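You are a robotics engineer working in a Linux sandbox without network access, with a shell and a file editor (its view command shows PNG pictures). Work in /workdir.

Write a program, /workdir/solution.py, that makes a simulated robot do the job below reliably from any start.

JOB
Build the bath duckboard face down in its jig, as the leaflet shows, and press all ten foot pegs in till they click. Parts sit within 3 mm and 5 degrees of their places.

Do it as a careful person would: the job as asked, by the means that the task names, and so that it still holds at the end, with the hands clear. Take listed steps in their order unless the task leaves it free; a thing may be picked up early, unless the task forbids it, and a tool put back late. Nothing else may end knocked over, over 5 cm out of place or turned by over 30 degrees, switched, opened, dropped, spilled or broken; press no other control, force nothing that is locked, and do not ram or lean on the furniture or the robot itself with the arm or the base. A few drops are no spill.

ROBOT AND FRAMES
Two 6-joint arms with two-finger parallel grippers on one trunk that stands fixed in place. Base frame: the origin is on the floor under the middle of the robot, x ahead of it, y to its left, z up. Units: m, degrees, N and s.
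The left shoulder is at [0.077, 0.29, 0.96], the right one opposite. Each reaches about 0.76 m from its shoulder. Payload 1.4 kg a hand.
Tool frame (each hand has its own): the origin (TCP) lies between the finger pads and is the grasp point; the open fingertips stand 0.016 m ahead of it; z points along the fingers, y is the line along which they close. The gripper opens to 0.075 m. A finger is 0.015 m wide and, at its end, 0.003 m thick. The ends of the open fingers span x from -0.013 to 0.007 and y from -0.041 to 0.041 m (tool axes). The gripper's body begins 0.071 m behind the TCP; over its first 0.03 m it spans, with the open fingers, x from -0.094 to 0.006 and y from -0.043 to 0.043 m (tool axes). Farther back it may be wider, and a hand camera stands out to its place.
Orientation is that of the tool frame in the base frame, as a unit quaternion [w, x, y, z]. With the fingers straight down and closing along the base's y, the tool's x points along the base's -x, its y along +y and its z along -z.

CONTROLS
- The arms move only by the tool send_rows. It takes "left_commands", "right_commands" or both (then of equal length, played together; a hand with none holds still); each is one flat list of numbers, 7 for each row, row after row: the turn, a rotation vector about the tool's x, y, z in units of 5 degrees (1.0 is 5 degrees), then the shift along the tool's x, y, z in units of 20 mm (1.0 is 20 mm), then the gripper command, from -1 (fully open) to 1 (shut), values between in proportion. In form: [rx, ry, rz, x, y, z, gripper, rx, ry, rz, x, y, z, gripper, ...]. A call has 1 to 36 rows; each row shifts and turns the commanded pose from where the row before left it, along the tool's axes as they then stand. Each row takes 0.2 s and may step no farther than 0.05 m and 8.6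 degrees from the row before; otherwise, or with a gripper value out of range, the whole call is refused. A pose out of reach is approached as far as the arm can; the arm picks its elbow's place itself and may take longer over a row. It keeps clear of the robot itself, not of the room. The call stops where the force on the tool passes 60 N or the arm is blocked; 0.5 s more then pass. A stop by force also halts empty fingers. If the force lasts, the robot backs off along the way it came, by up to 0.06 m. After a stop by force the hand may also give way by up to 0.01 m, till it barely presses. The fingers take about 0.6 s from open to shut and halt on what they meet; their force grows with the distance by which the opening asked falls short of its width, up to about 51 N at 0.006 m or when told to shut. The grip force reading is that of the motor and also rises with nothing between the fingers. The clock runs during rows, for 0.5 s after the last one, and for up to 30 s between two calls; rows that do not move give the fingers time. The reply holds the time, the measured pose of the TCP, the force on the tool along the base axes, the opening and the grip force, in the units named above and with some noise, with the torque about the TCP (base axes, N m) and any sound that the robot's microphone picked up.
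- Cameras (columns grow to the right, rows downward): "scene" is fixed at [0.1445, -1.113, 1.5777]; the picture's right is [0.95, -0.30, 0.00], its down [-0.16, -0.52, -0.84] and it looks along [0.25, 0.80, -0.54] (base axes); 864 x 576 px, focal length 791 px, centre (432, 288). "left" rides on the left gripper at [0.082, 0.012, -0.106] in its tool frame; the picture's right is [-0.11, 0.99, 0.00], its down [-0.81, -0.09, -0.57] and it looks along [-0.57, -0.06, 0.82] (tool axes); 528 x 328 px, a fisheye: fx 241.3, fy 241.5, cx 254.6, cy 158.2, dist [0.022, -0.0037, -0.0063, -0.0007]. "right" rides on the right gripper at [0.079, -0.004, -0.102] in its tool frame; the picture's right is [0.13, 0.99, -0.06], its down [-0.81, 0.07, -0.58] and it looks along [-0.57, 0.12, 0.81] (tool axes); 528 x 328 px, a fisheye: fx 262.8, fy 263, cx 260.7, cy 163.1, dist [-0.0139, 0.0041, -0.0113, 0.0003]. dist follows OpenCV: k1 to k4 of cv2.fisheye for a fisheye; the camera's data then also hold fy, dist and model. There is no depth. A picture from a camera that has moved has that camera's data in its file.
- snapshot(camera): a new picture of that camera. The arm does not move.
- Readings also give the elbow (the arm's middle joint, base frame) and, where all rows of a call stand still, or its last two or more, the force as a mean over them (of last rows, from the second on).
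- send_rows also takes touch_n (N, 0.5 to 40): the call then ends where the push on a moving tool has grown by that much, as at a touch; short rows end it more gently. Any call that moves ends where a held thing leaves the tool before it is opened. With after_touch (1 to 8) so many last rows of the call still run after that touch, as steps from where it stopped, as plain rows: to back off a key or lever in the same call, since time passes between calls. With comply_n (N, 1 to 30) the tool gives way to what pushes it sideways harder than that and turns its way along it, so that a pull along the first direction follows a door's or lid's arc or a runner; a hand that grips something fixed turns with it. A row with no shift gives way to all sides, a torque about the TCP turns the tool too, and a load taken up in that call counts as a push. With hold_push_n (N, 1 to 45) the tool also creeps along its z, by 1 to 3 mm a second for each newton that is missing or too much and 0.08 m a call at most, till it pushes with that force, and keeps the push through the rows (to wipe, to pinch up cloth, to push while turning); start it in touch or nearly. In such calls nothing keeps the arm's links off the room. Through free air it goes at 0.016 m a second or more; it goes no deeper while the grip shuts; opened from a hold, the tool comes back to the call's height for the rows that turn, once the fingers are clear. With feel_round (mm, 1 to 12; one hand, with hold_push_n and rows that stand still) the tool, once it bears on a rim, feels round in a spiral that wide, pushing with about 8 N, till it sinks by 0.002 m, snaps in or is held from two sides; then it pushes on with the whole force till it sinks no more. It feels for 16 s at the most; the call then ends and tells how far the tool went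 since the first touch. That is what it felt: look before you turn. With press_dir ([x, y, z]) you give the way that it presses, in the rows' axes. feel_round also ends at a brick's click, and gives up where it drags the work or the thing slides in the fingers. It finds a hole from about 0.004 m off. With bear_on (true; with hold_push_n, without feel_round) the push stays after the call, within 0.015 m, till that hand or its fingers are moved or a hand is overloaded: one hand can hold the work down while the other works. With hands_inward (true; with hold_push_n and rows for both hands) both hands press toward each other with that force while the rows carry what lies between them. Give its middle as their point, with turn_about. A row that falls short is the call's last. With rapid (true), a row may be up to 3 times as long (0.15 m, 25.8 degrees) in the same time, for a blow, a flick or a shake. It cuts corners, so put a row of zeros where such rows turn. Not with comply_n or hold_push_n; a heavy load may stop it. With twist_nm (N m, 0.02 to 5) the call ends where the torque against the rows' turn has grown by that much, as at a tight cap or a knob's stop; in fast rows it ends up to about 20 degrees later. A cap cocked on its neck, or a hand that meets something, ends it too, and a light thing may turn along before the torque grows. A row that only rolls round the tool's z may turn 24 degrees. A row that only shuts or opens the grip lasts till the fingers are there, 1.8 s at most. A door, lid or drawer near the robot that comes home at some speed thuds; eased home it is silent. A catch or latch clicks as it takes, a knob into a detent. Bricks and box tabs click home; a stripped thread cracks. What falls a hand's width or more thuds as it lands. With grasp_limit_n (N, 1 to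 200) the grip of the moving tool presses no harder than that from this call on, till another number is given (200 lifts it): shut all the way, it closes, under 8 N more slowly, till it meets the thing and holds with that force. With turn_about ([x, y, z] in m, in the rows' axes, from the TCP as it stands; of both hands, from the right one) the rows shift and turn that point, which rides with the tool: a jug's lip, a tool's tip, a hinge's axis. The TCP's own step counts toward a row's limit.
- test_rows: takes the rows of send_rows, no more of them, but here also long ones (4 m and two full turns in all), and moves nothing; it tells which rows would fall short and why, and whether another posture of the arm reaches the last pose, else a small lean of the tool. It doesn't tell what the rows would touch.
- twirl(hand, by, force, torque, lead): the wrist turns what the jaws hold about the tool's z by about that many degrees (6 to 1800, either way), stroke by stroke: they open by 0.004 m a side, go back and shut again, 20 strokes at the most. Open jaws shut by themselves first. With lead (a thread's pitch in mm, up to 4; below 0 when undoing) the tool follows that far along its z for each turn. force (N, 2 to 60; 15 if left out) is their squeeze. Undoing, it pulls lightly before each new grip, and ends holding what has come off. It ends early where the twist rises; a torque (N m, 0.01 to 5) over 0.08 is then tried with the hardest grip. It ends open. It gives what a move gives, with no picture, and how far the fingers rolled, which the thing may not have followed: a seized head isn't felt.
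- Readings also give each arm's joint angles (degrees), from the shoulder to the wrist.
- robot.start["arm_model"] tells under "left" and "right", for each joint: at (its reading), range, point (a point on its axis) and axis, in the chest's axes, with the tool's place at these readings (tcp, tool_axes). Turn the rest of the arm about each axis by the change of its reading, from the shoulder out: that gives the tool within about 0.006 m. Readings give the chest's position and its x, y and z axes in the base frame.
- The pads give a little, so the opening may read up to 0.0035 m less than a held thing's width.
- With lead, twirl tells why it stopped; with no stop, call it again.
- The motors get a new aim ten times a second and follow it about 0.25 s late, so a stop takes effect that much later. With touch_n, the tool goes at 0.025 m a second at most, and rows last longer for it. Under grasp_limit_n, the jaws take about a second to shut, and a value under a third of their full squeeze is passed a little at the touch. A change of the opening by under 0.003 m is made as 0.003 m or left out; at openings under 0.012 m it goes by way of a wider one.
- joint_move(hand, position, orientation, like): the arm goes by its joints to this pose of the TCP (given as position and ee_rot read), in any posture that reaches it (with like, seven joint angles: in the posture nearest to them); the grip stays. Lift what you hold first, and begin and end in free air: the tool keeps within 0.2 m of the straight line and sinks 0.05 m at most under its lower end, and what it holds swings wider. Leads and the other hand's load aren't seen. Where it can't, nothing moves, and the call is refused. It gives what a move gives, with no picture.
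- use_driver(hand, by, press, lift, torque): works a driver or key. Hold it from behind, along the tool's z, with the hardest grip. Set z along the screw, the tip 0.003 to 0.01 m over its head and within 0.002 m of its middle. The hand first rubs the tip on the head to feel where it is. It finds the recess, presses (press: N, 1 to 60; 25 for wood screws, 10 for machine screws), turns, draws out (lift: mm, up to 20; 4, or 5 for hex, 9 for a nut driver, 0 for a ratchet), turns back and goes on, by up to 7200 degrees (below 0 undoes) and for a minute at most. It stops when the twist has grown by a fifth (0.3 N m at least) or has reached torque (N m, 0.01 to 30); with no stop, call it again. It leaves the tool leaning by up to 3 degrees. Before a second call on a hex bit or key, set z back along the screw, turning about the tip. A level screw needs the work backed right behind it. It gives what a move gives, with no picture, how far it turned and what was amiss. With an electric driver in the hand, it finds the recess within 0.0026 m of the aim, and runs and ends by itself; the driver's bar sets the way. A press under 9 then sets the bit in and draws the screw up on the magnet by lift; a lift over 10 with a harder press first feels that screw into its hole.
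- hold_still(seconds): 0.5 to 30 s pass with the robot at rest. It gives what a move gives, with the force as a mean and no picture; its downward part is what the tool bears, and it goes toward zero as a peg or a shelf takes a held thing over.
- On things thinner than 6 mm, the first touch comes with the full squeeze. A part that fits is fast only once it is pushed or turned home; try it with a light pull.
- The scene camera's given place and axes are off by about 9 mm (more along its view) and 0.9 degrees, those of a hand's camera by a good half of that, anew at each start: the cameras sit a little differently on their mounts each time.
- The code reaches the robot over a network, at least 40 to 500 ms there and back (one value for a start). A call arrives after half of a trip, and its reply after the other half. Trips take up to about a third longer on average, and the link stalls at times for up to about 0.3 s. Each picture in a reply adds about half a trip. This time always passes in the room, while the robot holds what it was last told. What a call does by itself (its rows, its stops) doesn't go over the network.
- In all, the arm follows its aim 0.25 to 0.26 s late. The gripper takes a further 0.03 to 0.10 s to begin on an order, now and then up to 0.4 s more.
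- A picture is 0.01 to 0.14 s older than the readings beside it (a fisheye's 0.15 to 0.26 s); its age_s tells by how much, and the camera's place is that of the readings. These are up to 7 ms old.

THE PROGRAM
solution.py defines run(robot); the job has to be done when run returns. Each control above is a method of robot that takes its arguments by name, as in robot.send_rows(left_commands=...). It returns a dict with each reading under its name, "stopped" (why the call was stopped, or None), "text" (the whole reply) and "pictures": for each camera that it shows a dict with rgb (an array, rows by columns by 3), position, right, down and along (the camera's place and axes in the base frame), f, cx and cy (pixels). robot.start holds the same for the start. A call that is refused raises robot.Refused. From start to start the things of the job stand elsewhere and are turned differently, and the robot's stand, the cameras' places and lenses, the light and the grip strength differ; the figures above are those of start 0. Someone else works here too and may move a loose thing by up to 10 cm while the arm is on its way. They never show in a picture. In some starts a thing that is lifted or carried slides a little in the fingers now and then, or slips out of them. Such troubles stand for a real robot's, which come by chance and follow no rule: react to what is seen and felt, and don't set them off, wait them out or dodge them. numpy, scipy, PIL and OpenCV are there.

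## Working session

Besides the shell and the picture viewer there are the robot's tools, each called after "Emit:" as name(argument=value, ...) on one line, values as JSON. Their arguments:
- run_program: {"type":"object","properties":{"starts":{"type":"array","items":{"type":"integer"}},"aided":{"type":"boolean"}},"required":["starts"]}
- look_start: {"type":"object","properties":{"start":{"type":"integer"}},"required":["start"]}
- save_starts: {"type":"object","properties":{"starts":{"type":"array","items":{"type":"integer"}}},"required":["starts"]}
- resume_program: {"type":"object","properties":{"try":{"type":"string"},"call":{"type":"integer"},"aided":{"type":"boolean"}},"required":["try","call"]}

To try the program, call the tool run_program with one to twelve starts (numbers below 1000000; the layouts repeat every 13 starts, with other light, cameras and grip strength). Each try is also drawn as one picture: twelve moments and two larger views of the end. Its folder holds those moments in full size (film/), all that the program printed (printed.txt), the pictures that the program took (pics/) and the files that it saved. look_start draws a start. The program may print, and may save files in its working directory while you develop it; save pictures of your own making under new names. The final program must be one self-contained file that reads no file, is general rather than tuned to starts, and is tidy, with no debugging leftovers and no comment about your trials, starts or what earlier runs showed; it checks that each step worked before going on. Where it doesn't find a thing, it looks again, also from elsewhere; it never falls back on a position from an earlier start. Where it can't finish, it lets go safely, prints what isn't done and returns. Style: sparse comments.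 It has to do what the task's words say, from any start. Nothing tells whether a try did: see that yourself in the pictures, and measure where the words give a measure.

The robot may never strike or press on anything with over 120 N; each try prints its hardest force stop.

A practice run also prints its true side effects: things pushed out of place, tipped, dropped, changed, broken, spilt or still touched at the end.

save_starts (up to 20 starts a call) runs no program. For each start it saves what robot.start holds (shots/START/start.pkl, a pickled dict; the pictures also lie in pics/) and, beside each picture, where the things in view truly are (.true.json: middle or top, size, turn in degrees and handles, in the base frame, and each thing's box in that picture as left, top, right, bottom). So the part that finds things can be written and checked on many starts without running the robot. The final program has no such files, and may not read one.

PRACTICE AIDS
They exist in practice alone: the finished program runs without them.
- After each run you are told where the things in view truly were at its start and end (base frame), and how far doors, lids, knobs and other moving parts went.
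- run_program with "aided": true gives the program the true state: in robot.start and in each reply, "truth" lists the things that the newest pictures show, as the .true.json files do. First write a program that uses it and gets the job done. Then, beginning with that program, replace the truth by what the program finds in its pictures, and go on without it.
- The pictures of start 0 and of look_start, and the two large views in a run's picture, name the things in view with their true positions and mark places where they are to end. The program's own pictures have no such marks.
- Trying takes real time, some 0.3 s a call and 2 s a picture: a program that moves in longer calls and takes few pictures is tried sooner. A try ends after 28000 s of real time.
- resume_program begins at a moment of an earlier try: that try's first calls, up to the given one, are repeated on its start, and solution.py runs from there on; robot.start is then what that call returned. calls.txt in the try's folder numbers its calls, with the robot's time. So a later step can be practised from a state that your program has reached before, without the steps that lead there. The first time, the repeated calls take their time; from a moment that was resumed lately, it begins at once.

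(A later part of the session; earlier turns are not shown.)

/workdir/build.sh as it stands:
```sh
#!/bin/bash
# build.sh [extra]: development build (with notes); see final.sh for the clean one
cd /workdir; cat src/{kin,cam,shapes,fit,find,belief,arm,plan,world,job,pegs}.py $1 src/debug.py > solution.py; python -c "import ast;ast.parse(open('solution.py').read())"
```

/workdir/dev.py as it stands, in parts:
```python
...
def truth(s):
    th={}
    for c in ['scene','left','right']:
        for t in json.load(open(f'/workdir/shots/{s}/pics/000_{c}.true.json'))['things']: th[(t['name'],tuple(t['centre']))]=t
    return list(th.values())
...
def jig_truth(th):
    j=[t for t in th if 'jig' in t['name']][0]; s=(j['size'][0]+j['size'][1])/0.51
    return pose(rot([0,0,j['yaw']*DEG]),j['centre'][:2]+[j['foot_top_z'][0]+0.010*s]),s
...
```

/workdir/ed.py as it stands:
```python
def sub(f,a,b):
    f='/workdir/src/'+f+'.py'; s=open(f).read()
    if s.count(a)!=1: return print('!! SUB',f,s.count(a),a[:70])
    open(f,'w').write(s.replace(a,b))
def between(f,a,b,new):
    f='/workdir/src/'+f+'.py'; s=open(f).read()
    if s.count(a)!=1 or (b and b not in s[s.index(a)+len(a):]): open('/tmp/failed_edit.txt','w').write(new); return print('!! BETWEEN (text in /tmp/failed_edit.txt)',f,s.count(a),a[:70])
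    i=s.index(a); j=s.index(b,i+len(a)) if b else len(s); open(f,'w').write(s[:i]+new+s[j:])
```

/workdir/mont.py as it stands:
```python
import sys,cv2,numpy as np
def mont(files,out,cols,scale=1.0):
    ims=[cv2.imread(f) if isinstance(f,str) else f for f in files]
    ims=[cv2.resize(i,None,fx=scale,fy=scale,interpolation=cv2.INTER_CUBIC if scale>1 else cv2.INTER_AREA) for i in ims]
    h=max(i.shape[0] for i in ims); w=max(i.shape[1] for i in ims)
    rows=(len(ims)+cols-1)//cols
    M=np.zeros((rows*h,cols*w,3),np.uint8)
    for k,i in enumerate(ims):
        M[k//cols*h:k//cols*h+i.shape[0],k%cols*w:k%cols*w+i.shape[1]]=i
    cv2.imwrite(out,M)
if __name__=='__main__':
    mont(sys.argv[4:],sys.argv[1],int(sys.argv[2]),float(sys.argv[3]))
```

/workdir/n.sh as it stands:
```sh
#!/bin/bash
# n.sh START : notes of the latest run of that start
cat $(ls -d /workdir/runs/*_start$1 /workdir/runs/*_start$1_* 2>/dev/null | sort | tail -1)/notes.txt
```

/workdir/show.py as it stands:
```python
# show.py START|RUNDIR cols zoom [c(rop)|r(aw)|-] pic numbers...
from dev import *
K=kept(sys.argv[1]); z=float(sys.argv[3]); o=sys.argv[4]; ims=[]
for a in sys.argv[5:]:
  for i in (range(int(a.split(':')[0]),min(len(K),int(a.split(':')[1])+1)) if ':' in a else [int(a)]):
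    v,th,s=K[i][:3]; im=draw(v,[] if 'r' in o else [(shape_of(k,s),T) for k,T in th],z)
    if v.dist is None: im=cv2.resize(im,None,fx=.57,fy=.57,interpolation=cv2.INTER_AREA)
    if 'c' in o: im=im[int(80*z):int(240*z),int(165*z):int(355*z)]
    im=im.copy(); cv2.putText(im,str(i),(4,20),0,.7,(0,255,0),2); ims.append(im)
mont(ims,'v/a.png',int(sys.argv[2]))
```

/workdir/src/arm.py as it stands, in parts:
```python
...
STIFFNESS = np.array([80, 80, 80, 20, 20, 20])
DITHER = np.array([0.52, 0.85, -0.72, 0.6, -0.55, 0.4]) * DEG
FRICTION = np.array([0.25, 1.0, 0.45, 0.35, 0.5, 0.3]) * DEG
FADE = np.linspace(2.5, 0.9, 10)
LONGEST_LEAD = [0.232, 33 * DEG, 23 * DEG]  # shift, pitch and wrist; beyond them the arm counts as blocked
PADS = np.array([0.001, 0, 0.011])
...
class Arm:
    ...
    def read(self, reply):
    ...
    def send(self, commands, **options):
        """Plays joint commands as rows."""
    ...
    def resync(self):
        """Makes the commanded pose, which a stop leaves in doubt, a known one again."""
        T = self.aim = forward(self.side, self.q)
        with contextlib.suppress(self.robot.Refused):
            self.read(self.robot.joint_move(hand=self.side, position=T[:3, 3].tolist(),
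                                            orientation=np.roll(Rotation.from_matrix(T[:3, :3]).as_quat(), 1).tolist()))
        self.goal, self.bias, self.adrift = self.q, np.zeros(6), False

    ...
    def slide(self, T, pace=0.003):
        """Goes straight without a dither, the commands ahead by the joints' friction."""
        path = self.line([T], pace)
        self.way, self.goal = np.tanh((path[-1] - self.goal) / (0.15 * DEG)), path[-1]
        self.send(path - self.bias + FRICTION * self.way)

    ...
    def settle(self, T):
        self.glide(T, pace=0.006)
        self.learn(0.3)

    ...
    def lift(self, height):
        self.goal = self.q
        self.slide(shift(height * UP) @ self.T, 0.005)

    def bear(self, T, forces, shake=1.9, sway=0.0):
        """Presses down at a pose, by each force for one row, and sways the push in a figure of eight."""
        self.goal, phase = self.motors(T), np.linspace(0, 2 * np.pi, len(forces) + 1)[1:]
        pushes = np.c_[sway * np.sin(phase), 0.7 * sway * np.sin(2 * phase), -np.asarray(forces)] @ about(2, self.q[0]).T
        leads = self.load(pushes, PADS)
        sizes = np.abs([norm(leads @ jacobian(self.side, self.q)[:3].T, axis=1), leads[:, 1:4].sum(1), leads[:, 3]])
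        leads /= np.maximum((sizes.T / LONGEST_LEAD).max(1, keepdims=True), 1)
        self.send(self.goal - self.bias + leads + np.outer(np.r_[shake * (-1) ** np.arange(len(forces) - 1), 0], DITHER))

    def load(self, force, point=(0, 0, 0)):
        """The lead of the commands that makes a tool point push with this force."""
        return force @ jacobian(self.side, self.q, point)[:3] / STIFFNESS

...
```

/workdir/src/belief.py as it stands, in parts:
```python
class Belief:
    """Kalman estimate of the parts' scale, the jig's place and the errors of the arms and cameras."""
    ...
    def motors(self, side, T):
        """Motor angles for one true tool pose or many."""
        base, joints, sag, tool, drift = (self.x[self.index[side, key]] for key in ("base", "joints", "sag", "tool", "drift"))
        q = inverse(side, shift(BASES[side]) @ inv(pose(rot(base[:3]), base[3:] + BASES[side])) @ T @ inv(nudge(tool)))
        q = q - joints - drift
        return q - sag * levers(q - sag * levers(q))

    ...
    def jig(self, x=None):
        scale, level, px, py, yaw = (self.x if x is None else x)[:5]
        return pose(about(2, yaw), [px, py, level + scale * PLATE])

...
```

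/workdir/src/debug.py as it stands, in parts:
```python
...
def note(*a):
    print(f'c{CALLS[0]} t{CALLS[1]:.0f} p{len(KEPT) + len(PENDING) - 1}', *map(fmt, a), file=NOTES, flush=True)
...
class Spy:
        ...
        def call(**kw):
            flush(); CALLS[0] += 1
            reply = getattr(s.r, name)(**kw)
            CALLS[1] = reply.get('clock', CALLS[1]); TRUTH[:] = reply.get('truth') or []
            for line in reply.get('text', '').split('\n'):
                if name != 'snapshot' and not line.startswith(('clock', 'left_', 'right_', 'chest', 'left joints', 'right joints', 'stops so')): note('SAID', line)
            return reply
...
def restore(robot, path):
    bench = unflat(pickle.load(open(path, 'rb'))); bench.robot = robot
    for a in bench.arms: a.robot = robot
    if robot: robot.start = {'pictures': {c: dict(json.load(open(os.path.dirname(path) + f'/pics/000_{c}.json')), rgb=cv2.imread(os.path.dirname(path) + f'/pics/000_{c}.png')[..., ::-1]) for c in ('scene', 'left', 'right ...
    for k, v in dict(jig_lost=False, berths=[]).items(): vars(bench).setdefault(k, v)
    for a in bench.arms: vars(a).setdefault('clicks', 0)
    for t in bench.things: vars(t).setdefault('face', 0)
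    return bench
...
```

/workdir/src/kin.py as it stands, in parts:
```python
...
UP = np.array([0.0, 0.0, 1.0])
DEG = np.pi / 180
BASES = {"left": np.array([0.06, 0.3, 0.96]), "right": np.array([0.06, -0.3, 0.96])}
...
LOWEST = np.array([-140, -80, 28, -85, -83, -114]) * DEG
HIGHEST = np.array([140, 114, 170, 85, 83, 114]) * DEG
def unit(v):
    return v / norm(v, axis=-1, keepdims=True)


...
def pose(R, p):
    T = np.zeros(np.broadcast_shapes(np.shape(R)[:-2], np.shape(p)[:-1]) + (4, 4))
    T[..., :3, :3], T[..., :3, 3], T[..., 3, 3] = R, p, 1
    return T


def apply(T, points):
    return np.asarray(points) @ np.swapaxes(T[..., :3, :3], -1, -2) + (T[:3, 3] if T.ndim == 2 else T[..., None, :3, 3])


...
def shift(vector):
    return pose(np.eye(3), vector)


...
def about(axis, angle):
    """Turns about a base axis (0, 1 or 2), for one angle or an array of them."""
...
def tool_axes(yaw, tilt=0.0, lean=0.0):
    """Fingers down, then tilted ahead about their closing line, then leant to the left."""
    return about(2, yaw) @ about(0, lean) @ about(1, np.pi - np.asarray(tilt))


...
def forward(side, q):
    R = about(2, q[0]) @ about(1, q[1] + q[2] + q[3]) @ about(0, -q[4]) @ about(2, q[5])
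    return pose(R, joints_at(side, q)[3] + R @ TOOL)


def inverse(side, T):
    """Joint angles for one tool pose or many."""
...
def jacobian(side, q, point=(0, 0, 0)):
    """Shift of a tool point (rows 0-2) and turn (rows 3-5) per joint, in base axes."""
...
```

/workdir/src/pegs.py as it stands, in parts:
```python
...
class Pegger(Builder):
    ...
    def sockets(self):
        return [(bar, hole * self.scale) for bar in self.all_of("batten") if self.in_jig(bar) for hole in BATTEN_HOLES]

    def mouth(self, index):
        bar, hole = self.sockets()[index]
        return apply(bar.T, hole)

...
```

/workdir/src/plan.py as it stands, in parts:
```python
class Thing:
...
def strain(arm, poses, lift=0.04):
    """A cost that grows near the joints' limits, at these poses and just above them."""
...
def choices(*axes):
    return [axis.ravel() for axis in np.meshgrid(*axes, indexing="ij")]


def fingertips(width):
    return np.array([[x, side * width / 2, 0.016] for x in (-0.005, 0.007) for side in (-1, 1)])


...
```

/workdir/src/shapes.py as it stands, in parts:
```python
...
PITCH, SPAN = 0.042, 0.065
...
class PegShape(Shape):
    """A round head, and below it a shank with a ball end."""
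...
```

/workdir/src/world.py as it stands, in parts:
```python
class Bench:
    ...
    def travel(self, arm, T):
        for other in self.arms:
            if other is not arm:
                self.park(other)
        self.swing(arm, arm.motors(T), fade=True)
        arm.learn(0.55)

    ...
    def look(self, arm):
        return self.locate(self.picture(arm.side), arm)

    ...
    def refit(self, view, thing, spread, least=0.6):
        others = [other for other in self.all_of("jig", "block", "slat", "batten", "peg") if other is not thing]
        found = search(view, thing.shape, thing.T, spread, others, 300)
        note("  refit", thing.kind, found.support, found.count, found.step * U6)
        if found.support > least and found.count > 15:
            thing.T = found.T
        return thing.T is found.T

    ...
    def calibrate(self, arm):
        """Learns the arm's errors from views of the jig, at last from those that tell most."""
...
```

```bash
cd /workdir && ./n.sh 5 | grep -v "stops so" | cut -c1-140 | tail -8; cat > t31.py <<'E'
from dev import *
for s in range(13):
    J,sc=jig_truth(truth(s)); out=[]
    for a in (-1,1):
      for k in (-2,2):
        p=apply(J,np.array([a*SPAN,k*PITCH,0.043])*sc); best=(0,)
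        for side in BASES:
            yaw,tilt=choices(np.arange(0,360,10)*DEG,np.r_[-25:-9:5,10:46:5]*DEG)
            poses=shift(p)@pose(tool_axes(yaw,tilt),np.zeros(3))@shift(-np.where(tilt[:,None]>0,*fingertips(0)[[2,0]]))
            Q=inverse(side,poses); Q2=inverse(side,shift(0.03*UP)@poses)
            for q,q2,t in zip(Q,Q2,tilt):
                if (np.minimum(q,q2)<LOWEST+3*DEG).any() or (q>HIGHEST-3*DEG).any(): continue
                l=np.array([0,0,-1.])@jacobian(side,q,PADS)[:3]/STIFFNESS
                sizes=np.abs([norm(jacobian(side,q)[:3]@l),l[1:4].sum(),l[3]])
                F=np.array(LONGEST_LEAD)/sizes
                if F.min()>best[0]: best=(F.min(),F.argmin(),int(t/DEG),norm((p-BASES[side])[:2]))
        out.append(best)
    print(s,[np.round(b,2).tolist() for b in sorted(out)[:2]])
E
python t31.py
```

```text
c121 t2314 p16 push 32 [-11.0 0.81 -13.6] [6.2 -2.4 31.5] [568.0 187.0 773.0] 0
c122 t2316 p16 push 36 [-11.9 1.7 -15.0] [-4.6 0.70 32.5] [568.0 187.0 773.0] 0
c123 t2319 p16 push 40 [-13.2 0.82 -16.8] [-5.0 1.3 35.7] [568.0 187.0 773.0] 0
c124 t2321 p16 SAID heard: snap
c124 t2321 p16 push 44 [-12.6 0.38 -21.8] [-13.2 2.6 40.0] [568.0 187.0 773.0] 1
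c125 t2323 p16 eased [-3.5 1.6 -1.2]
c126 t2325 p16 CHECKPOINT peg10
c126 t2325 p16 real 693.79 cpu 33.02
0 [[26.46, 0.0, 45.0, 0.66], [34.01, 0.0, 40.0, 0.61]]
1 [[34.17, 0.0, 29.0, 0.6], [34.86, 0.0, 45.0, 0.6]]
2 [[30.27, 0.0, 40.0, 0.63], [39.13, 0.0, 45.0, 0.58]]
3 [[31.59, 0.0, 45.0, 0.62], [37.64, 0.0, 35.0, 0.58]]
4 [[46.4, 0.0, 25.0, 0.54], [59.81, 0.0, 20.0, 0.5]]
5 [[44.48, 0.0, 20.0, 0.55], [61.12, 0.0, 20.0, 0.49]]
6 [[37.46, 0.0, 40.0, 0.59], [47.88, 0.0, 20.0, 0.54]]
7 [[32.74, 0.0, 45.0, 0.62], [38.11, 0.0, 40.0, 0.58]]
8 [[43.82, 0.0, 45.0, 0.55], [54.47, 0.0, 10.0, 0.52]]
9 [[29.56, 0.0, 45.0, 0.64], [45.07, 0.0, 25.0, 0.55]]
10 [[39.01, 0.0, 45.0, 0.58], [50.97, 0.0, 25.0, 0.52]]
11 [[37.27, 0.0, 40.0, 0.59], [45.41, 0.0, 29.0, 0.55]]
12 [[32.84, 0.0, 45.0, 0.61], [37.9, 0.0, 40.0, 0.58]]
```

```bash
cd /workdir
cat > src/x17.py <<'E'


def setup(robot):
    start = robot.start
    job = restore(robot, "/workdir/runs/023_start5/peg8.pkl")
    job.snags, job.clicked = [], 7
    for arm in job.arms:
        arm.read(start)
        arm.opening = arm.width
        arm.resync()
    job.home.pop(2)
    job.things = [t for t in job.things if t.kind != "peg" or t in job.home.values()]
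    return job


def land(job, arm, index, tilts, off=(0, 0), opening=0):
    peg = Thing("peg", PegShape(job.scale), shift(job.mouth(index) + 0.015 * UP))
    yaw, tilt = choices(np.arange(0, 360, 10) * DEG, np.array(tilts) * DEG)
    tips = np.where(tilt[:, None] > 0, *fingertips(0)[[2, 0]]) * np.where(tilt[:, None] == 0, [-0.2, 1, 1], 1)
    edges = pose(tool_axes(yaw, tilt), np.zeros(3)) @ shift(-tips)
    poses = shift(peg.place) @ edges
    q = arm.motors(poses)
    best = np.argmin(strain(arm, poses, 0.02) + q[:, 4] ** 2 + q[:, 5] ** 2 + (tilt / (40 * DEG)) ** 2)
    note("TOP", index, arm.side, tilt[best] / DEG, q[best] / DEG)
    arm.opening = 0.03
    job.travel(arm, shift(0.02 * UP) @ poses[best])
    job.refit(job.look(arm), job.sockets()[index][0], [0.2, 0.1, 0.2, 0.5, 0.5, 0.3])
    top, axes = job.mouth(index) + 0.015 * UP, about(2, q[best, 0])
    aim = want = axes @ np.r_[off, 0] / 1000
    arm.opening = opening
    for _ in range(3):
        arm.settle(shift(top + aim + 0.006 * UP) @ edges[best])
        above = (apply(arm.T, tips[best]) - top) @ axes
        arm.slide(shift(top + aim - 0.004 * UP) @ edges[best])
        miss = apply(arm.T, tips[best]) - top - want
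        note("above", above * 1000, "landed", (miss + want) @ axes * 1000)
        if norm(miss[:2]) < 0.001:
            break
        aim = aim - 0.8 * miss * [1, 1, 0]
        arm.lift(0.005)
    start = arm.T
    arm.bear(start, [2, 3, 4, 4], 0)
    note("touch", (apply(arm.T, tips[best]) - top) @ axes * 1000)
    job.things.append(peg)
    job.look(arm)
    return start, lambda: (apply(arm.T, tips[best]) - top) @ axes * 1000, axes


def push(job, arm, start, where, axes, forces, **kw):
    before = arm.clicks
    for force in forces:
        arm.bear(start, [force] * 10, **kw)
        note("push", force, where(), arm.reply[arm.side + "_force"] @ axes, arm.clicks - before)
        if force == 20:
            job.look(arm)
        if arm.clicks > before:
            return True


def ease(arm, start, where):
    arm.bear(start, [15, 8, 3, 1], 0)
    note("eased", where())
    arm.lift(0.025)


def run(robot):
    job = setup(robot)
    left, right = job.arms
    s = land(job, left, 9, [10])
    push(job, left, *s, range(12, 45, 4), sway=2)
    ease(left, *s[:2])
    arm = right
    s = land(job, arm, 2, range(30, 56, 5))
    if not push(job, arm, *s, range(12, 33, 4), sway=2):
        way = unit(arm.aim[:3, 3] - forward("right", arm.q)[:3, 3]) @ arm.aim[:3, :3]
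        reply = robot.send_rows(right_commands=[0, 0, 0, 0, 0, 0, 1] * 20, hold_push_n=45, press_dir=way.tolist())
        arm.read(reply)
        note("hold", s[1](), arm.reply["right_force"] @ s[2])
        reply = robot.send_rows(right_commands=[0, 0, 0, 0, 0, 0, 1] * 20, hold_push_n=45, press_dir=way.tolist())
        arm.read(reply)
        note("hold", s[1](), arm.reply["right_force"] @ s[2])
E
./build.sh src/x17.py
```

```text
(no output)
```

Emit:
resume_program(try="023_start5", call=714)

```text
start 5: the program ran to its end; ended at 2034 s after 42 calls; force stops 0; side effects: duckboard board is still touched; db jig is still touched; db rail0 is still touched; picture: runs/030_start5/film.png
truly, at the start (base frame, m): duckboard jig middle [0.504, 0.227, 0.757], turned -66.0 degrees; cypress slat middle [0.444, 0.397, 0.749], turned -171.0 degrees; cypress slat middle [0.423, 0.451, 0.749], turned -166.0 degrees; cypress slat middle [0.416, 0.497, 0.749], turned 16.0 degrees; cypress slat middle [0.389, 0.568, 0.749], turned -165.0 degrees; cypress slat middle [0.395, 0.618, 0.749], turned -164.0 degrees; notched batten middle [0.324, 0.06, 0.744], turned -174.0 degrees; notched batten middle [0.531, -0.008, 0.751], turned 102.0 degrees; foot peg middle [0.439, -0.076, 0.761], turned -31.0 degrees; foot peg middle [0.452, -0.127, 0.761], turned -54.0 degrees; foot peg middle [0.459, -0.158, 0.761], turned -19.0 degrees; foot peg middle [0.498, -0.052, 0.762], turned 39.0 degrees; foot peg middle [0.509, -0.095, 0.762], turned -16.0 degrees; foot peg middle [0.525, -0.158, 0.761], turned 144.0 degrees; foot peg middle [0.646, -0.032, 0.751], turned -106.0 degrees; foot peg middle [0.651, -0.105, 0.751], turned 157.0 degrees
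truly, at the end (base frame, m): duckboard jig middle [0.507, 0.228, 0.757], turned -66.0 degrees; cypress slat middle [0.579, 0.259, 0.759], turned 114.0 degrees; cypress slat middle [0.543, 0.243, 0.759], turned 114.0 degrees; cypress slat middle [0.507, 0.227, 0.759], turned -66.0 degrees; cypress slat middle [0.435, 0.196, 0.759], turned 114.0 degrees; cypress slat middle [0.471, 0.211, 0.759], turned 114.0 degrees; notched batten middle [0.532, 0.171, 0.77], turned -66.0 degrees; notched batten middle [0.483, 0.283, 0.77], turned 114.0 degrees; foot peg middle [0.446, 0.267, 0.773], turned -41.0 degrees; foot peg middle [0.482, 0.283, 0.774], turned -11.0 degrees; foot peg middle [0.459, 0.14, 0.773], turned 14.0 degrees; foot peg middle [0.519, 0.299, 0.773], turned 78.0 degrees; foot peg middle [0.41, 0.252, 0.773], turned 15.0 degrees; foot peg middle [0.495, 0.155, 0.773], turned 177.0 degrees; foot peg middle [0.568, 0.187, 0.773], turned -128.0 degrees; foot peg middle [0.532, 0.171, 0.78], turned -138.0 degrees
```

```bash
cd /workdir && ./n.sh 5 | grep -v "stops so" | cut -c1-170 | head -50; python show.py 5 3 3 cr 0:5
```

```text
c2 t1938 p-1 TOP 9 left 10.00 [0.91 56.2 59.3 51.4 1.4 4.8]
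c4 t1944 p-1   jig left 0.81 52 [0.32 0.03 -0.25 0.37 1.5 0.20] 3.17
c4 t1944 p0   refit batten 0.65 22 [-0.00 -0.02 -0.07 0.30 -0.58 0.15]
c6 t1949 p0 above [0.60 -0.87 7.2] landed [-0.34 0.40 -1.6]
c7 t1950 p0 touch [-0.32 0.04 -1.5]
c8 t1950 p0   jig left 0.81 46 [-0.25 0.20 0.07 -0.88 -0.70 -2.1] 5.79
c9 t1953 p1 push 12 [-0.90 -2.7 -2.6] [-4.7 0.07 12.2] 0
c10 t1956 p1 push 16 [-2.9 -2.1 -4.1] [-3.1 -0.45 15.9] 0
c11 t1958 p1 push 20 [-3.0 -2.3 -5.2] [-2.7 0.14 19.2] 0
c12 t1958 p1   jig left 0.62 24 [-0.64 0.08 -0.12 0.19 -3.5 -1.4] 15.91
c12 t1958 p1   slack left 0.93 40 [-0.19 0.04 -0.41 -0.70 -0.58 -6.0] 9.96
c13 t1961 p2 push 24 [-2.7 -3.0 -5.7] [-4.5 -0.43 22.4] 0
c14 t1964 p2 push 28 [-4.3 -3.6 -8.1] [5.0 -0.48 25.4] 0
c15 t1966 p2 push 32 [-5.3 -2.2 -11.4] [-0.20 -0.10 28.1] 0
c16 t1969 p2 push 36 [-6.4 -2.7 -15.3] [-0.70 0.21 31.7] 0
c17 t1971 p2 SAID heard: snap
c17 t1971 p2 push 40 [-6.2 -2.1 -20.9] [3.9 0.64 34.8] 1
c18 t1973 p2 eased [-0.71 -0.43 -4.6]
c19 t1975 p2 TOP 2 right 50.00 [43.8 64.9 56.9 7.9 6.0 -1.0]
c23 t1992 p2   jig right 0.55 49 [0.54 0.04 0.03 0.98 3.5 3.6] 6.11
c23 t1992 p2   slack right 0.57 53 [0.36 -0.05 0.10 1.0 3.2 3.9] 3.36
c23 t1992 p3   refit batten 0.14 8 [-0.02 0.02 0.03 0.02 -0.35 0.24]
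c25 t1997 p3 above [0.68 0.31 6.5] landed [4.2 0.29 5.2]
c28 t2002 p3 above [-2.6 -0.34 7.5] landed [1.0 0.10 4.8]
c31 t2007 p3 above [-4.2 -0.34 7.4] landed [-0.17 0.76 5.1]
c32 t2009 p3 touch [-0.02 0.20 4.6]
c33 t2009 p3   jig right 0.57 55 [0.35 0.12 0.28 0.69 3.3 4.3] 5.97
c33 t2009 p3   slack right 0.63 57 [-0.05 0.06 0.31 0.61 3.1 3.5] 2.59
c34 t2012 p4 push 12 [-2.5 3.2 -13.7] [3.0 0.84 6.8] 0
c35 t2014 p4 push 16 [-2.5 13.6 -23.2] [3.1 1.8 10.1] 0
c36 t2017 p4 push 20 [-3.3 16.0 -27.2] [6.2 2.5 14.7] 0
c37 t2017 p4   jig right 0.64 75 [-0.07 -0.42 0.22 5.1 1.3 -0.95] 9.96
c38 t2020 p5 push 24 [-4.5 20.3 -32.7] [4.1 2.6 17.5] 0
c39 t2022 p5 push 28 [-4.3 20.0 -33.5] [2.3 2.9 18.3] 0
c40 t2025 p5 push 32 [-3.5 20.5 -33.8] [6.7 2.4 15.5] 0
c41 t2030 p5 SAID stopped in row 20 (right hand): the arm was blocked (hand on something outside); the commanded pose is now the measured one
c41 t2030 p5 hold [9.2 20.6 -16.0] [-10.7 0.41 9.1]
c42 t2034 p5 hold [17.3 19.8 -28.4] [-27.7 0.63 35.9]
c42 t2034 p5 real 335.23 cpu 1.55
```

View /workdir/v/a.png

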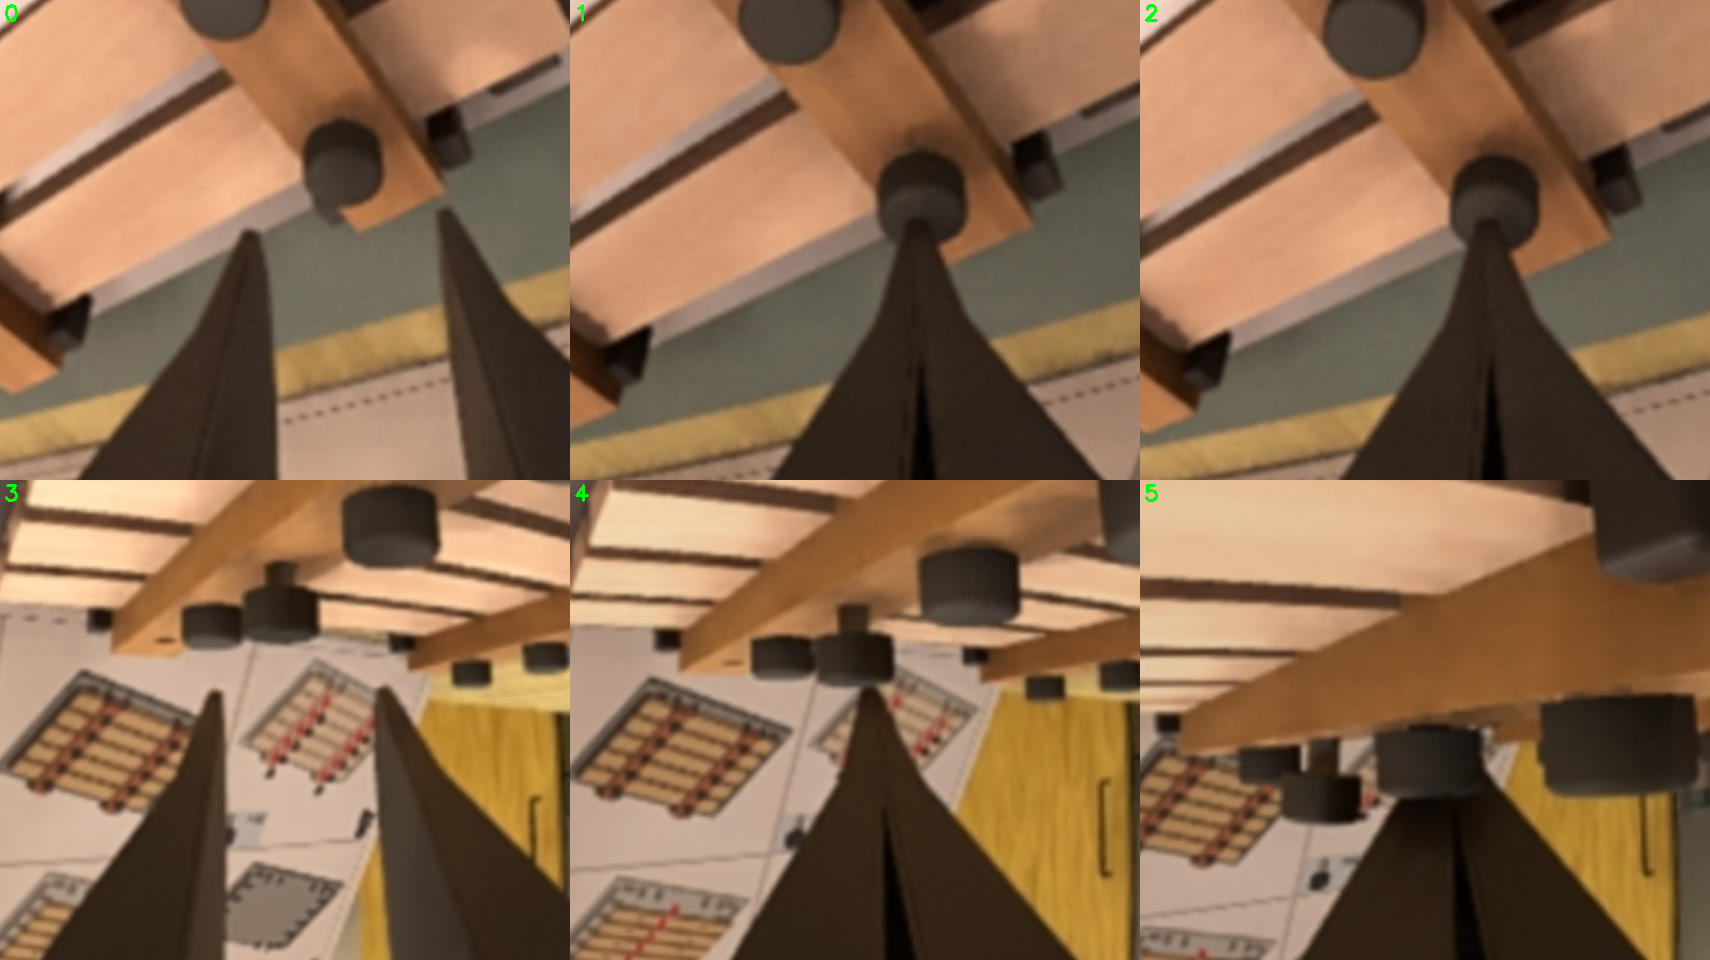

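```bash
cd /workdir && grep " HOP U" runs/023_start5/notes.txt | tail -11 | cut -d' ' -f1,6-9,16 | tr '\n' ';'; echo; cat > t32.py <<'E'
import re,sys
for s in sys.argv[2:]:
    done=set(); out=[]; goal=None; mx={}
    for l in open(f'runs/{sys.argv[1]}_start{s}/notes.txt'):
        w=l.split()
        if len(w)<5: continue
        if w[3]=='HOP': goal=w[15]
        if w[3]=='TOP': goal=w[4]
        if w[3]=='push':
            g=int(goal); f=float(re.findall(r'\[([^\]]*)\]',l)[1].split()[2])
            if w[-1]=='1':
                out.append(f"{g}{'B' if (g+5)%10 in done else 'A'}:{f:.0f}"+(f"({mx[g]:.0f})" if mx.get(g,0)>f+1 else '')); done.add(g)
            mx[g]=max(mx.get(g,0),f)
    print(s,' '.join(out))
E
python t32.py 023 0 1 2 3 5 8 9 10 11 12
```

```text
c299 [523.4 -158.8 780.3] right 3;c334 [486.0 155.6 794.4] left 3;c361 [485.8 156.2 793.4] left 3;c421 [523.3 172.9 797.4] left 2;c460 [522.0 171.7 795.9] left 2;c487 [523.4 172.7 796.6] left 2;c546 [559.1 189.9 796.3] left 1;c573 [559.6 188.3 792.8] left 1;c637 [544.1 318.1 795.2] left 9;c666 [545.2 318.3 796.2] left 9;c697 [546.6 317.8 797.4] left 9;
0 0A:18 1A:19 2A:19 5B:15 6B:20 3A:20 7B:20 9A:18 4B:17 8B:22
1 7A:32 6A:28 8A:29 9A:26 5A:32 1B:25(29) 0B:27(29) 2B:21 3B:26(28) 4B:31
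2 0A:18 8A:29 1A:22 5B:26 7A:13 6B:22 3B:20 4A:18 9B:20 2B:16
3 8A:26 9A:21 7A:25 6A:26 0A:28 1B:24 5B:26 3B:27(30) 4B:26(28) 2B:26(28)
5 6A:22 8A:19 7A:30 4A:27 5A:16 3B:14(38) 1B:19(38)
8 8A:18 1A:21 0A:21 4A:16 9B:21(25) 6B:22(26) 3B:22(25)
9 4A:19 3A:19 2A:16 1A:19 0A:15 9B:22(28) 6B:16 7B:19 8B:21 5B:20
10 1A:18 0A:22 8A:22 2A:22 3B:19 4A:21 9B:23 6B:17 7B:19(32) 5B:18
11 0A:26 5B:24 2A:12 1A:19 9A:17 3A:20 6B:16 7B:16 8B:17
12 1A:18 2A:18 3A:23 4A:18 5A:8 0B:15 9B:14(32) 7B:20 6B:8 8B:19
```

```bash
cd /workdir && grep -h "SAID stopped" runs/*/notes.txt | grep blocked | cut -c1-120 | sort | uniq | head -20; grep -l blocked runs/*/notes.txt; grep -B3 -m2 "SAID stopped" runs/021*/notes.txt | cut -c1-160; grep -n "bear" src/x12.py
```

```text
c104 t251 p-1 SAID stopped in row 2 (left hand): the arm was blocked (hand on something outside); the commanded pose is 
c111 t265 p-1 SAID stopped in row 5 (left hand): the arm was blocked (hand on something outside); the commanded pose is 
c158 p27 SAID stopped in row 4 (left hand): the arm was blocked (hand on something outside); the commanded pose is now t
c41 t2030 p5 SAID stopped in row 20 (right hand): the arm was blocked (hand on something outside); the commanded pose is
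c429 t1225 p106 SAID stopped in row 8 (right hand): the arm was blocked; the commanded pose is now the measured one
c46 t88 p-1 SAID stopped in row 2 (right hand): the arm was blocked (hand on something outside); the commanded pose is n
c474 t1356 p115 SAID stopped in row 8 (right hand): the arm was blocked; the commanded pose is now the measured one
c490 t1416 p118 SAID stopped in row 36 (right hand): the arm was blocked; the commanded pose is now the measured one
c50 p12 SAID stopped in row 2 (right hand): the arm was blocked (hand on something outside); the commanded pose is now t
c521 t1505 p124 SAID stopped in row 8 (right hand): the arm was blocked; the commanded pose is now the measured one
c536 t1539 p127 SAID stopped in row 21 (right hand): the arm was blocked; the commanded pose is now the measured one
c591 t1705 p141 SAID stopped in row 8 (right hand): the arm was blocked; the commanded pose is now the measured one
c627 t1695 p117 SAID stopped in row 5 (left hand): the arm was blocked; the commanded pose is now the measured one
runs/020_start6/notes.txt
runs/021_start6/notes.txt
runs/023_start11/notes.txt
runs/023_start5/notes.txt
runs/025_start11/notes.txt
runs/030_start5/notes.txt
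c47 p11 24 [5.7 5.4 -11.8] [0.40 2.3 20.5] [0.598, 0.064, 0.774] [0.757, 0.791] 9 gap 202.89 [-0.04 8.7 6.3 16.3 -0.56 -0.17]
c49 p12 28 [4.5 5.6 -16.1] [-4.7 -1.8 22.7] [0.598, 0.064, 0.774] [0.757, 0.79] 10 gap 232.56 [-0.11 10.1 7.4 18.5 -0.65 -0.21]
c50 p12 SAID stops so far: 1
c50 p12 SAID stopped in row 2 (right hand): the arm was blocked (hand on something outside); the commanded pose is now the measured one
26:                heard += bool(heard) or 'snap' in arm.bear([force - 2, force]); state(force)
28:            arm.bear(force * np.array([0.6, 0.3, 0.1, 0]))
```

```bash
cd /workdir
cat > e1.py <<'E'
from ed import *
between('arm','        sizes = np.abs([norm(leads','    def load','''        sizes = np.abs([norm(jacobian(self.side, self.q)[:3] @ leads[-1]), leads[-1, 1:4].sum()])
        leads = np.r_[leads + np.outer(shake * (-1) ** np.arange(len(forces)), DITHER), leads[-1:] / max(*sizes / LONGEST_LEAD, 1)]
        self.send(self.goal - self.bias + leads)

''')
sub('arm','[0.232, 33 * DEG, 23 * DEG]  # shift, pitch and wrist; beyond them the arm counts as blocked','[0.22, 33 * DEG]  # a call that ends with a greater shift or turn undone counts as blocked')
E
python e1.py; python - <<'E'
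s=open('/workdir/src/x17.py').read()
s=s[:s.index('def run(robot)')]+'''def run(robot):
    job = setup(robot)
    left, arm = job.arms
    fresh = Belief(job.belief.scene_pose)
    for key, k in fresh.index.items():
        if key[0] == "right":
            job.belief.P[k], job.belief.P[:, k] = 0, 0
            job.belief.P[k, k] = fresh.P[k, k] / 4
    job.calibrate(arm)
    s = land(job, arm, 2, range(30, 56, 2), opening=0.004)
    if abs(s[1]()[2]) < 5:
        push(job, arm, *s, range(12, 53, 5), sway=2)
    ease(arm, *s[:2])
    arm = left
    LONGEST_LEAD[:] = 0.24, 80 * DEG
    spot = apply(job.jig.T, [0, 0, 0.014])
    for tilt in (45,):
        T = pose(tool_axes(np.arctan2(*(spot - BASES["left"])[1::-1]), tilt * DEG), spot) @ shift(-fingertips(0)[2])
        arm.opening = 0.004
        job.travel(arm, shift(0.02 * UP) @ T)
        arm.slide(shift(-0.004 * UP) @ T)
        T = arm.T
        for force in range(12, 57, 4):
            arm.bear(T, [force] * 4)
            F = np.array(arm.reply["left_force"])
            note(tilt, force, F @ about(2, arm.q[0]), "moved", (arm.q - arm.goal)[1:4] / DEG, "lead", (inverse("left", arm.aim) - arm.q)[1:4] / DEG, "torque", (np.r_[F, arm.reply["left_moment"]] @ jacobian("left", arm.q))[1:4])
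'''
s=s.replace('arm.clicks - before)','(arm.q - arm.goal)[1:4] / DEG, arm.clicks - before)').replace("force == 20","force == 37")
open('/workdir/src/x18.py','w').write(s)
E
./build.sh src/x18.py
```

```text
(no output)
```

Emit:
resume_program(try="023_start5", call=714)

```text
start 5: the program ran to its end; ended at 2065 s after 41 calls; force stops 0; side effects: db foot7 is still touched; picture: runs/031_start5/film.png
truly, at the start (base frame, m): duckboard jig middle [0.504, 0.227, 0.757], turned -66.0 degrees; cypress slat middle [0.444, 0.397, 0.749], turned -171.0 degrees; cypress slat middle [0.423, 0.451, 0.749], turned -166.0 degrees; cypress slat middle [0.416, 0.497, 0.749], turned 16.0 degrees; cypress slat middle [0.389, 0.568, 0.749], turned -165.0 degrees; cypress slat middle [0.395, 0.618, 0.749], turned -164.0 degrees; notched batten middle [0.324, 0.06, 0.744], turned -174.0 degrees; notched batten middle [0.531, -0.008, 0.751], turned 102.0 degrees; foot peg middle [0.439, -0.076, 0.761], turned -31.0 degrees; foot peg middle [0.452, -0.127, 0.761], turned -54.0 degrees; foot peg middle [0.459, -0.158, 0.761], turned -19.0 degrees; foot peg middle [0.498, -0.052, 0.762], turned 39.0 degrees; foot peg middle [0.509, -0.095, 0.762], turned -16.0 degrees; foot peg middle [0.525, -0.158, 0.761], turned 144.0 degrees; foot peg middle [0.646, -0.032, 0.751], turned -106.0 degrees; foot peg middle [0.651, -0.105, 0.751], turned 157.0 degrees
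truly, at the end (base frame, m): duckboard jig middle [0.507, 0.228, 0.757], turned -66.0 degrees; cypress slat middle [0.579, 0.259, 0.759], turned 114.0 degrees; cypress slat middle [0.543, 0.243, 0.759], turned 114.0 degrees; cypress slat middle [0.507, 0.227, 0.759], turned -66.0 degrees; cypress slat middle [0.434, 0.196, 0.759], turned 114.0 degrees; cypress slat middle [0.47, 0.211, 0.759], turned 114.0 degrees; notched batten middle [0.531, 0.171, 0.77], turned -66.0 degrees; notched batten middle [0.482, 0.283, 0.77], turned 114.0 degrees; foot peg middle [0.446, 0.267, 0.773], turned -41.0 degrees; foot peg middle [0.482, 0.283, 0.774], turned -11.0 degrees; foot peg middle [0.459, 0.14, 0.773], turned 14.0 degrees; foot peg middle [0.518, 0.299, 0.773], turned 78.0 degrees; foot peg middle [0.41, 0.252, 0.773], turned 15.0 degrees; foot peg middle [0.495, 0.155, 0.774], turned 176.0 degrees; foot peg middle [0.567, 0.187, 0.773], turned -128.0 degrees; foot peg middle [0.531, 0.171, 0.779], turned -140.0 degrees
^^^^^^^^^^^^^^^^^^^^^^^
  File "solution.py", line 1881, in push
    arm.bear(start, [force] * 10, **kw)
    ~~~~~~~~^^^^^^^^^^^^^^^^^^^^^^^^^^^
  File "solution.py", line 835, in bear
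    self.send(self.goal - self.bias + leads)
    ~~~~~~~~~^^^^^^^^^^^^^^^^^^^^^^^^^^^^^^^
  File "solution.py", line 772, in send
    raise Failure(self.reply["stopped"])
<run_path>.Failure: stopped in row 11 (right hand): the arm was blocked (hand on something outside); the commanded pose is now the measured one
```

```bash
cd /workdir && ./n.sh 5 | grep -v "stops so" | cut -c1-170 | head -60; python show.py 5 3 3 cr 8:11
```

```text
c14 t1985 p-1 mount right [0.04 -0.06 -0.01 0.00 -0.02 -0.04] [0.83 0.79 0.86 0.77]
c14 t1985 p-1   jig right 0.84 128 [-0.00 0.09 -0.39 0.55 2.0 -1.3] 0.79
c14 t1985 p0   jig right 0.66 89 [0.38 0.20 0.23 0.09 0.89 1.8] 1.55
c14 t1985 p1   jig right 0.67 98 [-0.11 -0.24 -0.12 0.45 0.17 0.61] 1.59
c14 t1985 p2   jig right 0.74 115 [-0.09 0.09 -0.08 -0.13 0.04 0.26] 0.52
c17 t1999 p3   jig right 0.84 89 [-0.01 0.20 -0.12 -0.25 0.16 1.0] 0.47
c19 t2007 p4   jig right 0.77 115 [-0.16 -0.32 -0.21 2.7 1.0 -2.6] 2.34
c21 t2015 p5   jig right 0.82 96 [-0.04 -0.03 -0.13 0.97 0.68 -0.53] 0.52
c23 t2022 p6   jig right 0.69 63 [-0.10 -0.09 -0.09 0.90 0.76 -0.14] 0.86
c23 t2022 p7 TOP 2 right 48.00 [43.6 67.2 49.7 14.9 6.0 -1.1]
c26 t2031 p7   jig right 0.88 44 [0.17 0.01 0.18 -1.1 0.05 0.73] 0.88
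c26 t2031 p8   refit batten 0.84 47 [0.01 0.05 0.18 0.17 0.95 -0.55]
c28 t2036 p8 above [1.4 0.66 8.6] landed [2.1 0.54 0.36]
c31 t2041 p8 above [-1.1 -0.25 1.5] landed [0.24 -0.24 0.31]
c32 t2043 p8 touch [-0.46 1.1 -0.28]
c33 t2043 p8   jig right 0.73 58 [-0.13 -0.22 0.09 -0.04 -0.76 -1.4] 1.42
c34 t2046 p9 push 12 [8.0 4.3 -5.2] [-0.58 0.41 9.3] [0.80 1.4 -4.8] 0
c35 t2049 p9 push 17 [7.4 4.2 -7.9] [-2.8 -0.07 14.2] [1.2 0.95 -4.3] 0
c36 t2052 p9 push 22 [9.8 5.2 -12.7] [-3.8 0.89 17.7] [2.0 0.81 -5.5] 0
c37 t2055 p9 push 27 [11.2 5.6 -15.0] [-3.1 -0.50 17.6] [2.4 0.87 -6.4] 0
c38 t2058 p9 push 32 [12.4 5.1 -15.1] [-3.9 -0.59 16.3] [2.2 2.0 -8.0] 0
c39 t2062 p9 push 37 [12.6 5.0 -16.0] [-2.7 1.8 16.6] [2.7 0.80 -6.9] 0
c40 t2062 p9   jig right 0.42 30 [0.12 -0.30 -0.42 4.7 1.9 -0.62] 10.35
c40 t2062 p9   slack right 0.50 35 [0.01 -0.02 -0.22 4.7 -1.7 -1.1] 0.93
c41 t2064 p10 SAID stopped in row 11 (right hand): the arm was blocked (hand on something outside); the commanded pose is now the measured one
c41 t2064 p10 STOP stopped in row 11 (right hand): the arm was blocked (hand on something outside); the commanded pose is now the measured one
c41 t2064 p10 Traceback (most recent call last):
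  File "solution.py", line 1987, in run
    try: inner(Spy(robot))
         ~~~~~^^^^^^^^^^^^
  File "solution.py", line 1906, in run
    push(job, arm, *s, range(12, 53, 5), sway=2)
    ~~~~^^^^^^^^^^^^^^^^^^^^^^^^^^^^^^^^^^^^^^^^
  File "solution.py", line 1881, in push
    arm.bear(start, [force] * 10, **kw)
    ~~~~~~~~^^^^^^^^^^^^^^^^^^^^^^^^^^^
  File "solution.py", line 835, in bear
    self.send(self.goal - self.bias + leads)
    ~~~~~~~~~^^^^^^^^^^^^^^^^^^^^^^^^^^^^^^^
  File "solution.py", line 772, in send
    raise Failure(self.reply["stopped"])
<run_path>.Failure: stopped in row 11 (right hand): the arm was blocked (hand on something outside); the commanded pose is now the measured one

c41 t2064 p10 real 196.92 cpu 4.37
```

View /workdir/v/a.png

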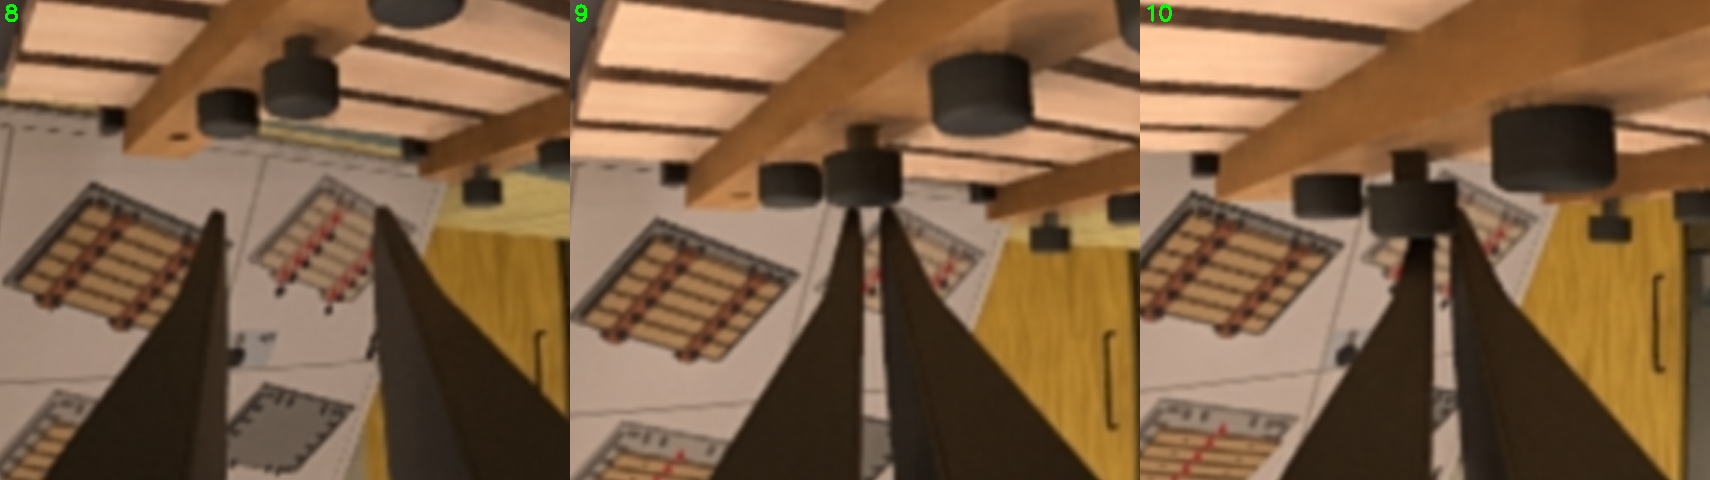

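```bash
cd /workdir
cat > e1.py <<'E'
from ed import *
between('arm','        leads = self.load(pushes, PADS)','    def load','''        leads = self.load(pushes, PADS)
        leads += np.outer(shake * (-1) ** np.arange(len(forces)), DITHER) if shake else np.clip(0.2 * leads, -FRICTION, FRICTION)
        sizes = (np.c_[norm(leads @ jacobian(self.side, self.q)[:3].T, axis=1), leads[:, 1:4].sum(1)] / LONGEST_LEAD).max(1)
        self.send(self.goal - self.bias + np.r_[leads / np.maximum(sizes[:, None] / 1.5, 1), leads[-1:] / max(sizes[-1], 1)])

''')
sub('arm','0.22, 33 * DEG','0.22, 37 * DEG')
sub('x18','push(job, arm, *s, range(12, 53, 5), sway=2)','push(job, arm, *s, range(8, 41, 4), shake=0)')
sub('x18','arm.bear(start, [force] * 10, **kw)','arm.bear(start, [force - 2] + [force] * 9, sway=force / 12, **kw)')
sub('x18','force == 37','force == 36')
sub('x18','range(12, 57, 4)','range(12, 49, 4)')
sub('x18','arm.bear(T, [force] * 4)','arm.bear(T, [force] * 4, 0)')
E
python e1.py; ./build.sh src/x18.py
```

```text
(no output)
```

Emit:
resume_program(try="023_start5", call=714)

```text
start 5: the program ran to its end; ended at 2109 s after 58 calls; force stops 0; side effects: db slat2 is still touched; picture: runs/032_start5/film.png
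truly, at the start (base frame, m): duckboard jig middle [0.504, 0.227, 0.757], turned -66.0 degrees; cypress slat middle [0.444, 0.397, 0.749], turned -171.0 degrees; cypress slat middle [0.423, 0.451, 0.749], turned -166.0 degrees; cypress slat middle [0.416, 0.497, 0.749], turned 16.0 degrees; cypress slat middle [0.389, 0.568, 0.749], turned -165.0 degrees; cypress slat middle [0.395, 0.618, 0.749], turned -164.0 degrees; notched batten middle [0.324, 0.06, 0.744], turned -174.0 degrees; notched batten middle [0.531, -0.008, 0.751], turned 102.0 degrees; foot peg middle [0.439, -0.076, 0.761], turned -31.0 degrees; foot peg middle [0.452, -0.127, 0.761], turned -54.0 degrees; foot peg middle [0.459, -0.158, 0.761], turned -19.0 degrees; foot peg middle [0.498, -0.052, 0.762], turned 39.0 degrees; foot peg middle [0.509, -0.095, 0.762], turned -16.0 degrees; foot peg middle [0.525, -0.158, 0.761], turned 144.0 degrees; foot peg middle [0.646, -0.032, 0.751], turned -106.0 degrees; foot peg middle [0.651, -0.105, 0.751], turned 157.0 degrees
truly, at the end (base frame, m): duckboard jig middle [0.507, 0.227, 0.757], turned -66.0 degrees; cypress slat middle [0.579, 0.259, 0.759], turned 114.0 degrees; cypress slat middle [0.543, 0.243, 0.759], turned 114.0 degrees; cypress slat middle [0.507, 0.227, 0.759], turned -66.0 degrees; cypress slat middle [0.434, 0.195, 0.759], turned 114.0 degrees; cypress slat middle [0.47, 0.211, 0.759], turned 114.0 degrees; notched batten middle [0.531, 0.171, 0.77], turned -66.0 degrees; notched batten middle [0.482, 0.283, 0.77], turned 114.0 degrees; foot peg middle [0.446, 0.267, 0.773], turned -41.0 degrees; foot peg middle [0.482, 0.283, 0.774], turned -11.0 degrees; foot peg middle [0.458, 0.139, 0.773], turned 14.0 degrees; foot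 peg middle [0.518, 0.299, 0.773], turned 78.0 degrees; foot peg middle [0.41, 0.252, 0.773], turned 15.0 degrees; foot peg middle [0.495, 0.155, 0.774], turned 176.0 degrees; foot peg middle [0.567, 0.187, 0.773], turned -128.0 degrees; foot peg middle [0.53, 0.171, 0.779], turned -138.0 degrees
"solution.py", line 835, in bear
    self.send(self.goal - self.bias + np.r_[leads / np.maximum(sizes[:, None] / 1.5, 1), leads[-1:] / max(sizes[-1], 1)])
    ~~~~~~~~~^^^^^^^^^^^^^^^^^^^^^^^^^^^^^^^^^^^^^^^^^^^^^^^^^^^^^^^^^^^^^^^^^^^^^^^^^^^^^^^^^^^^^^^^^^^^^^^^^^^^^^^^^^^^
  File "solution.py", line 772, in send
    raise Failure(self.reply["stopped"])
<run_path>.Failure: stopped in row 5 (left hand): the arm was blocked (hand on something outside); the commanded pose is now the measured one
```

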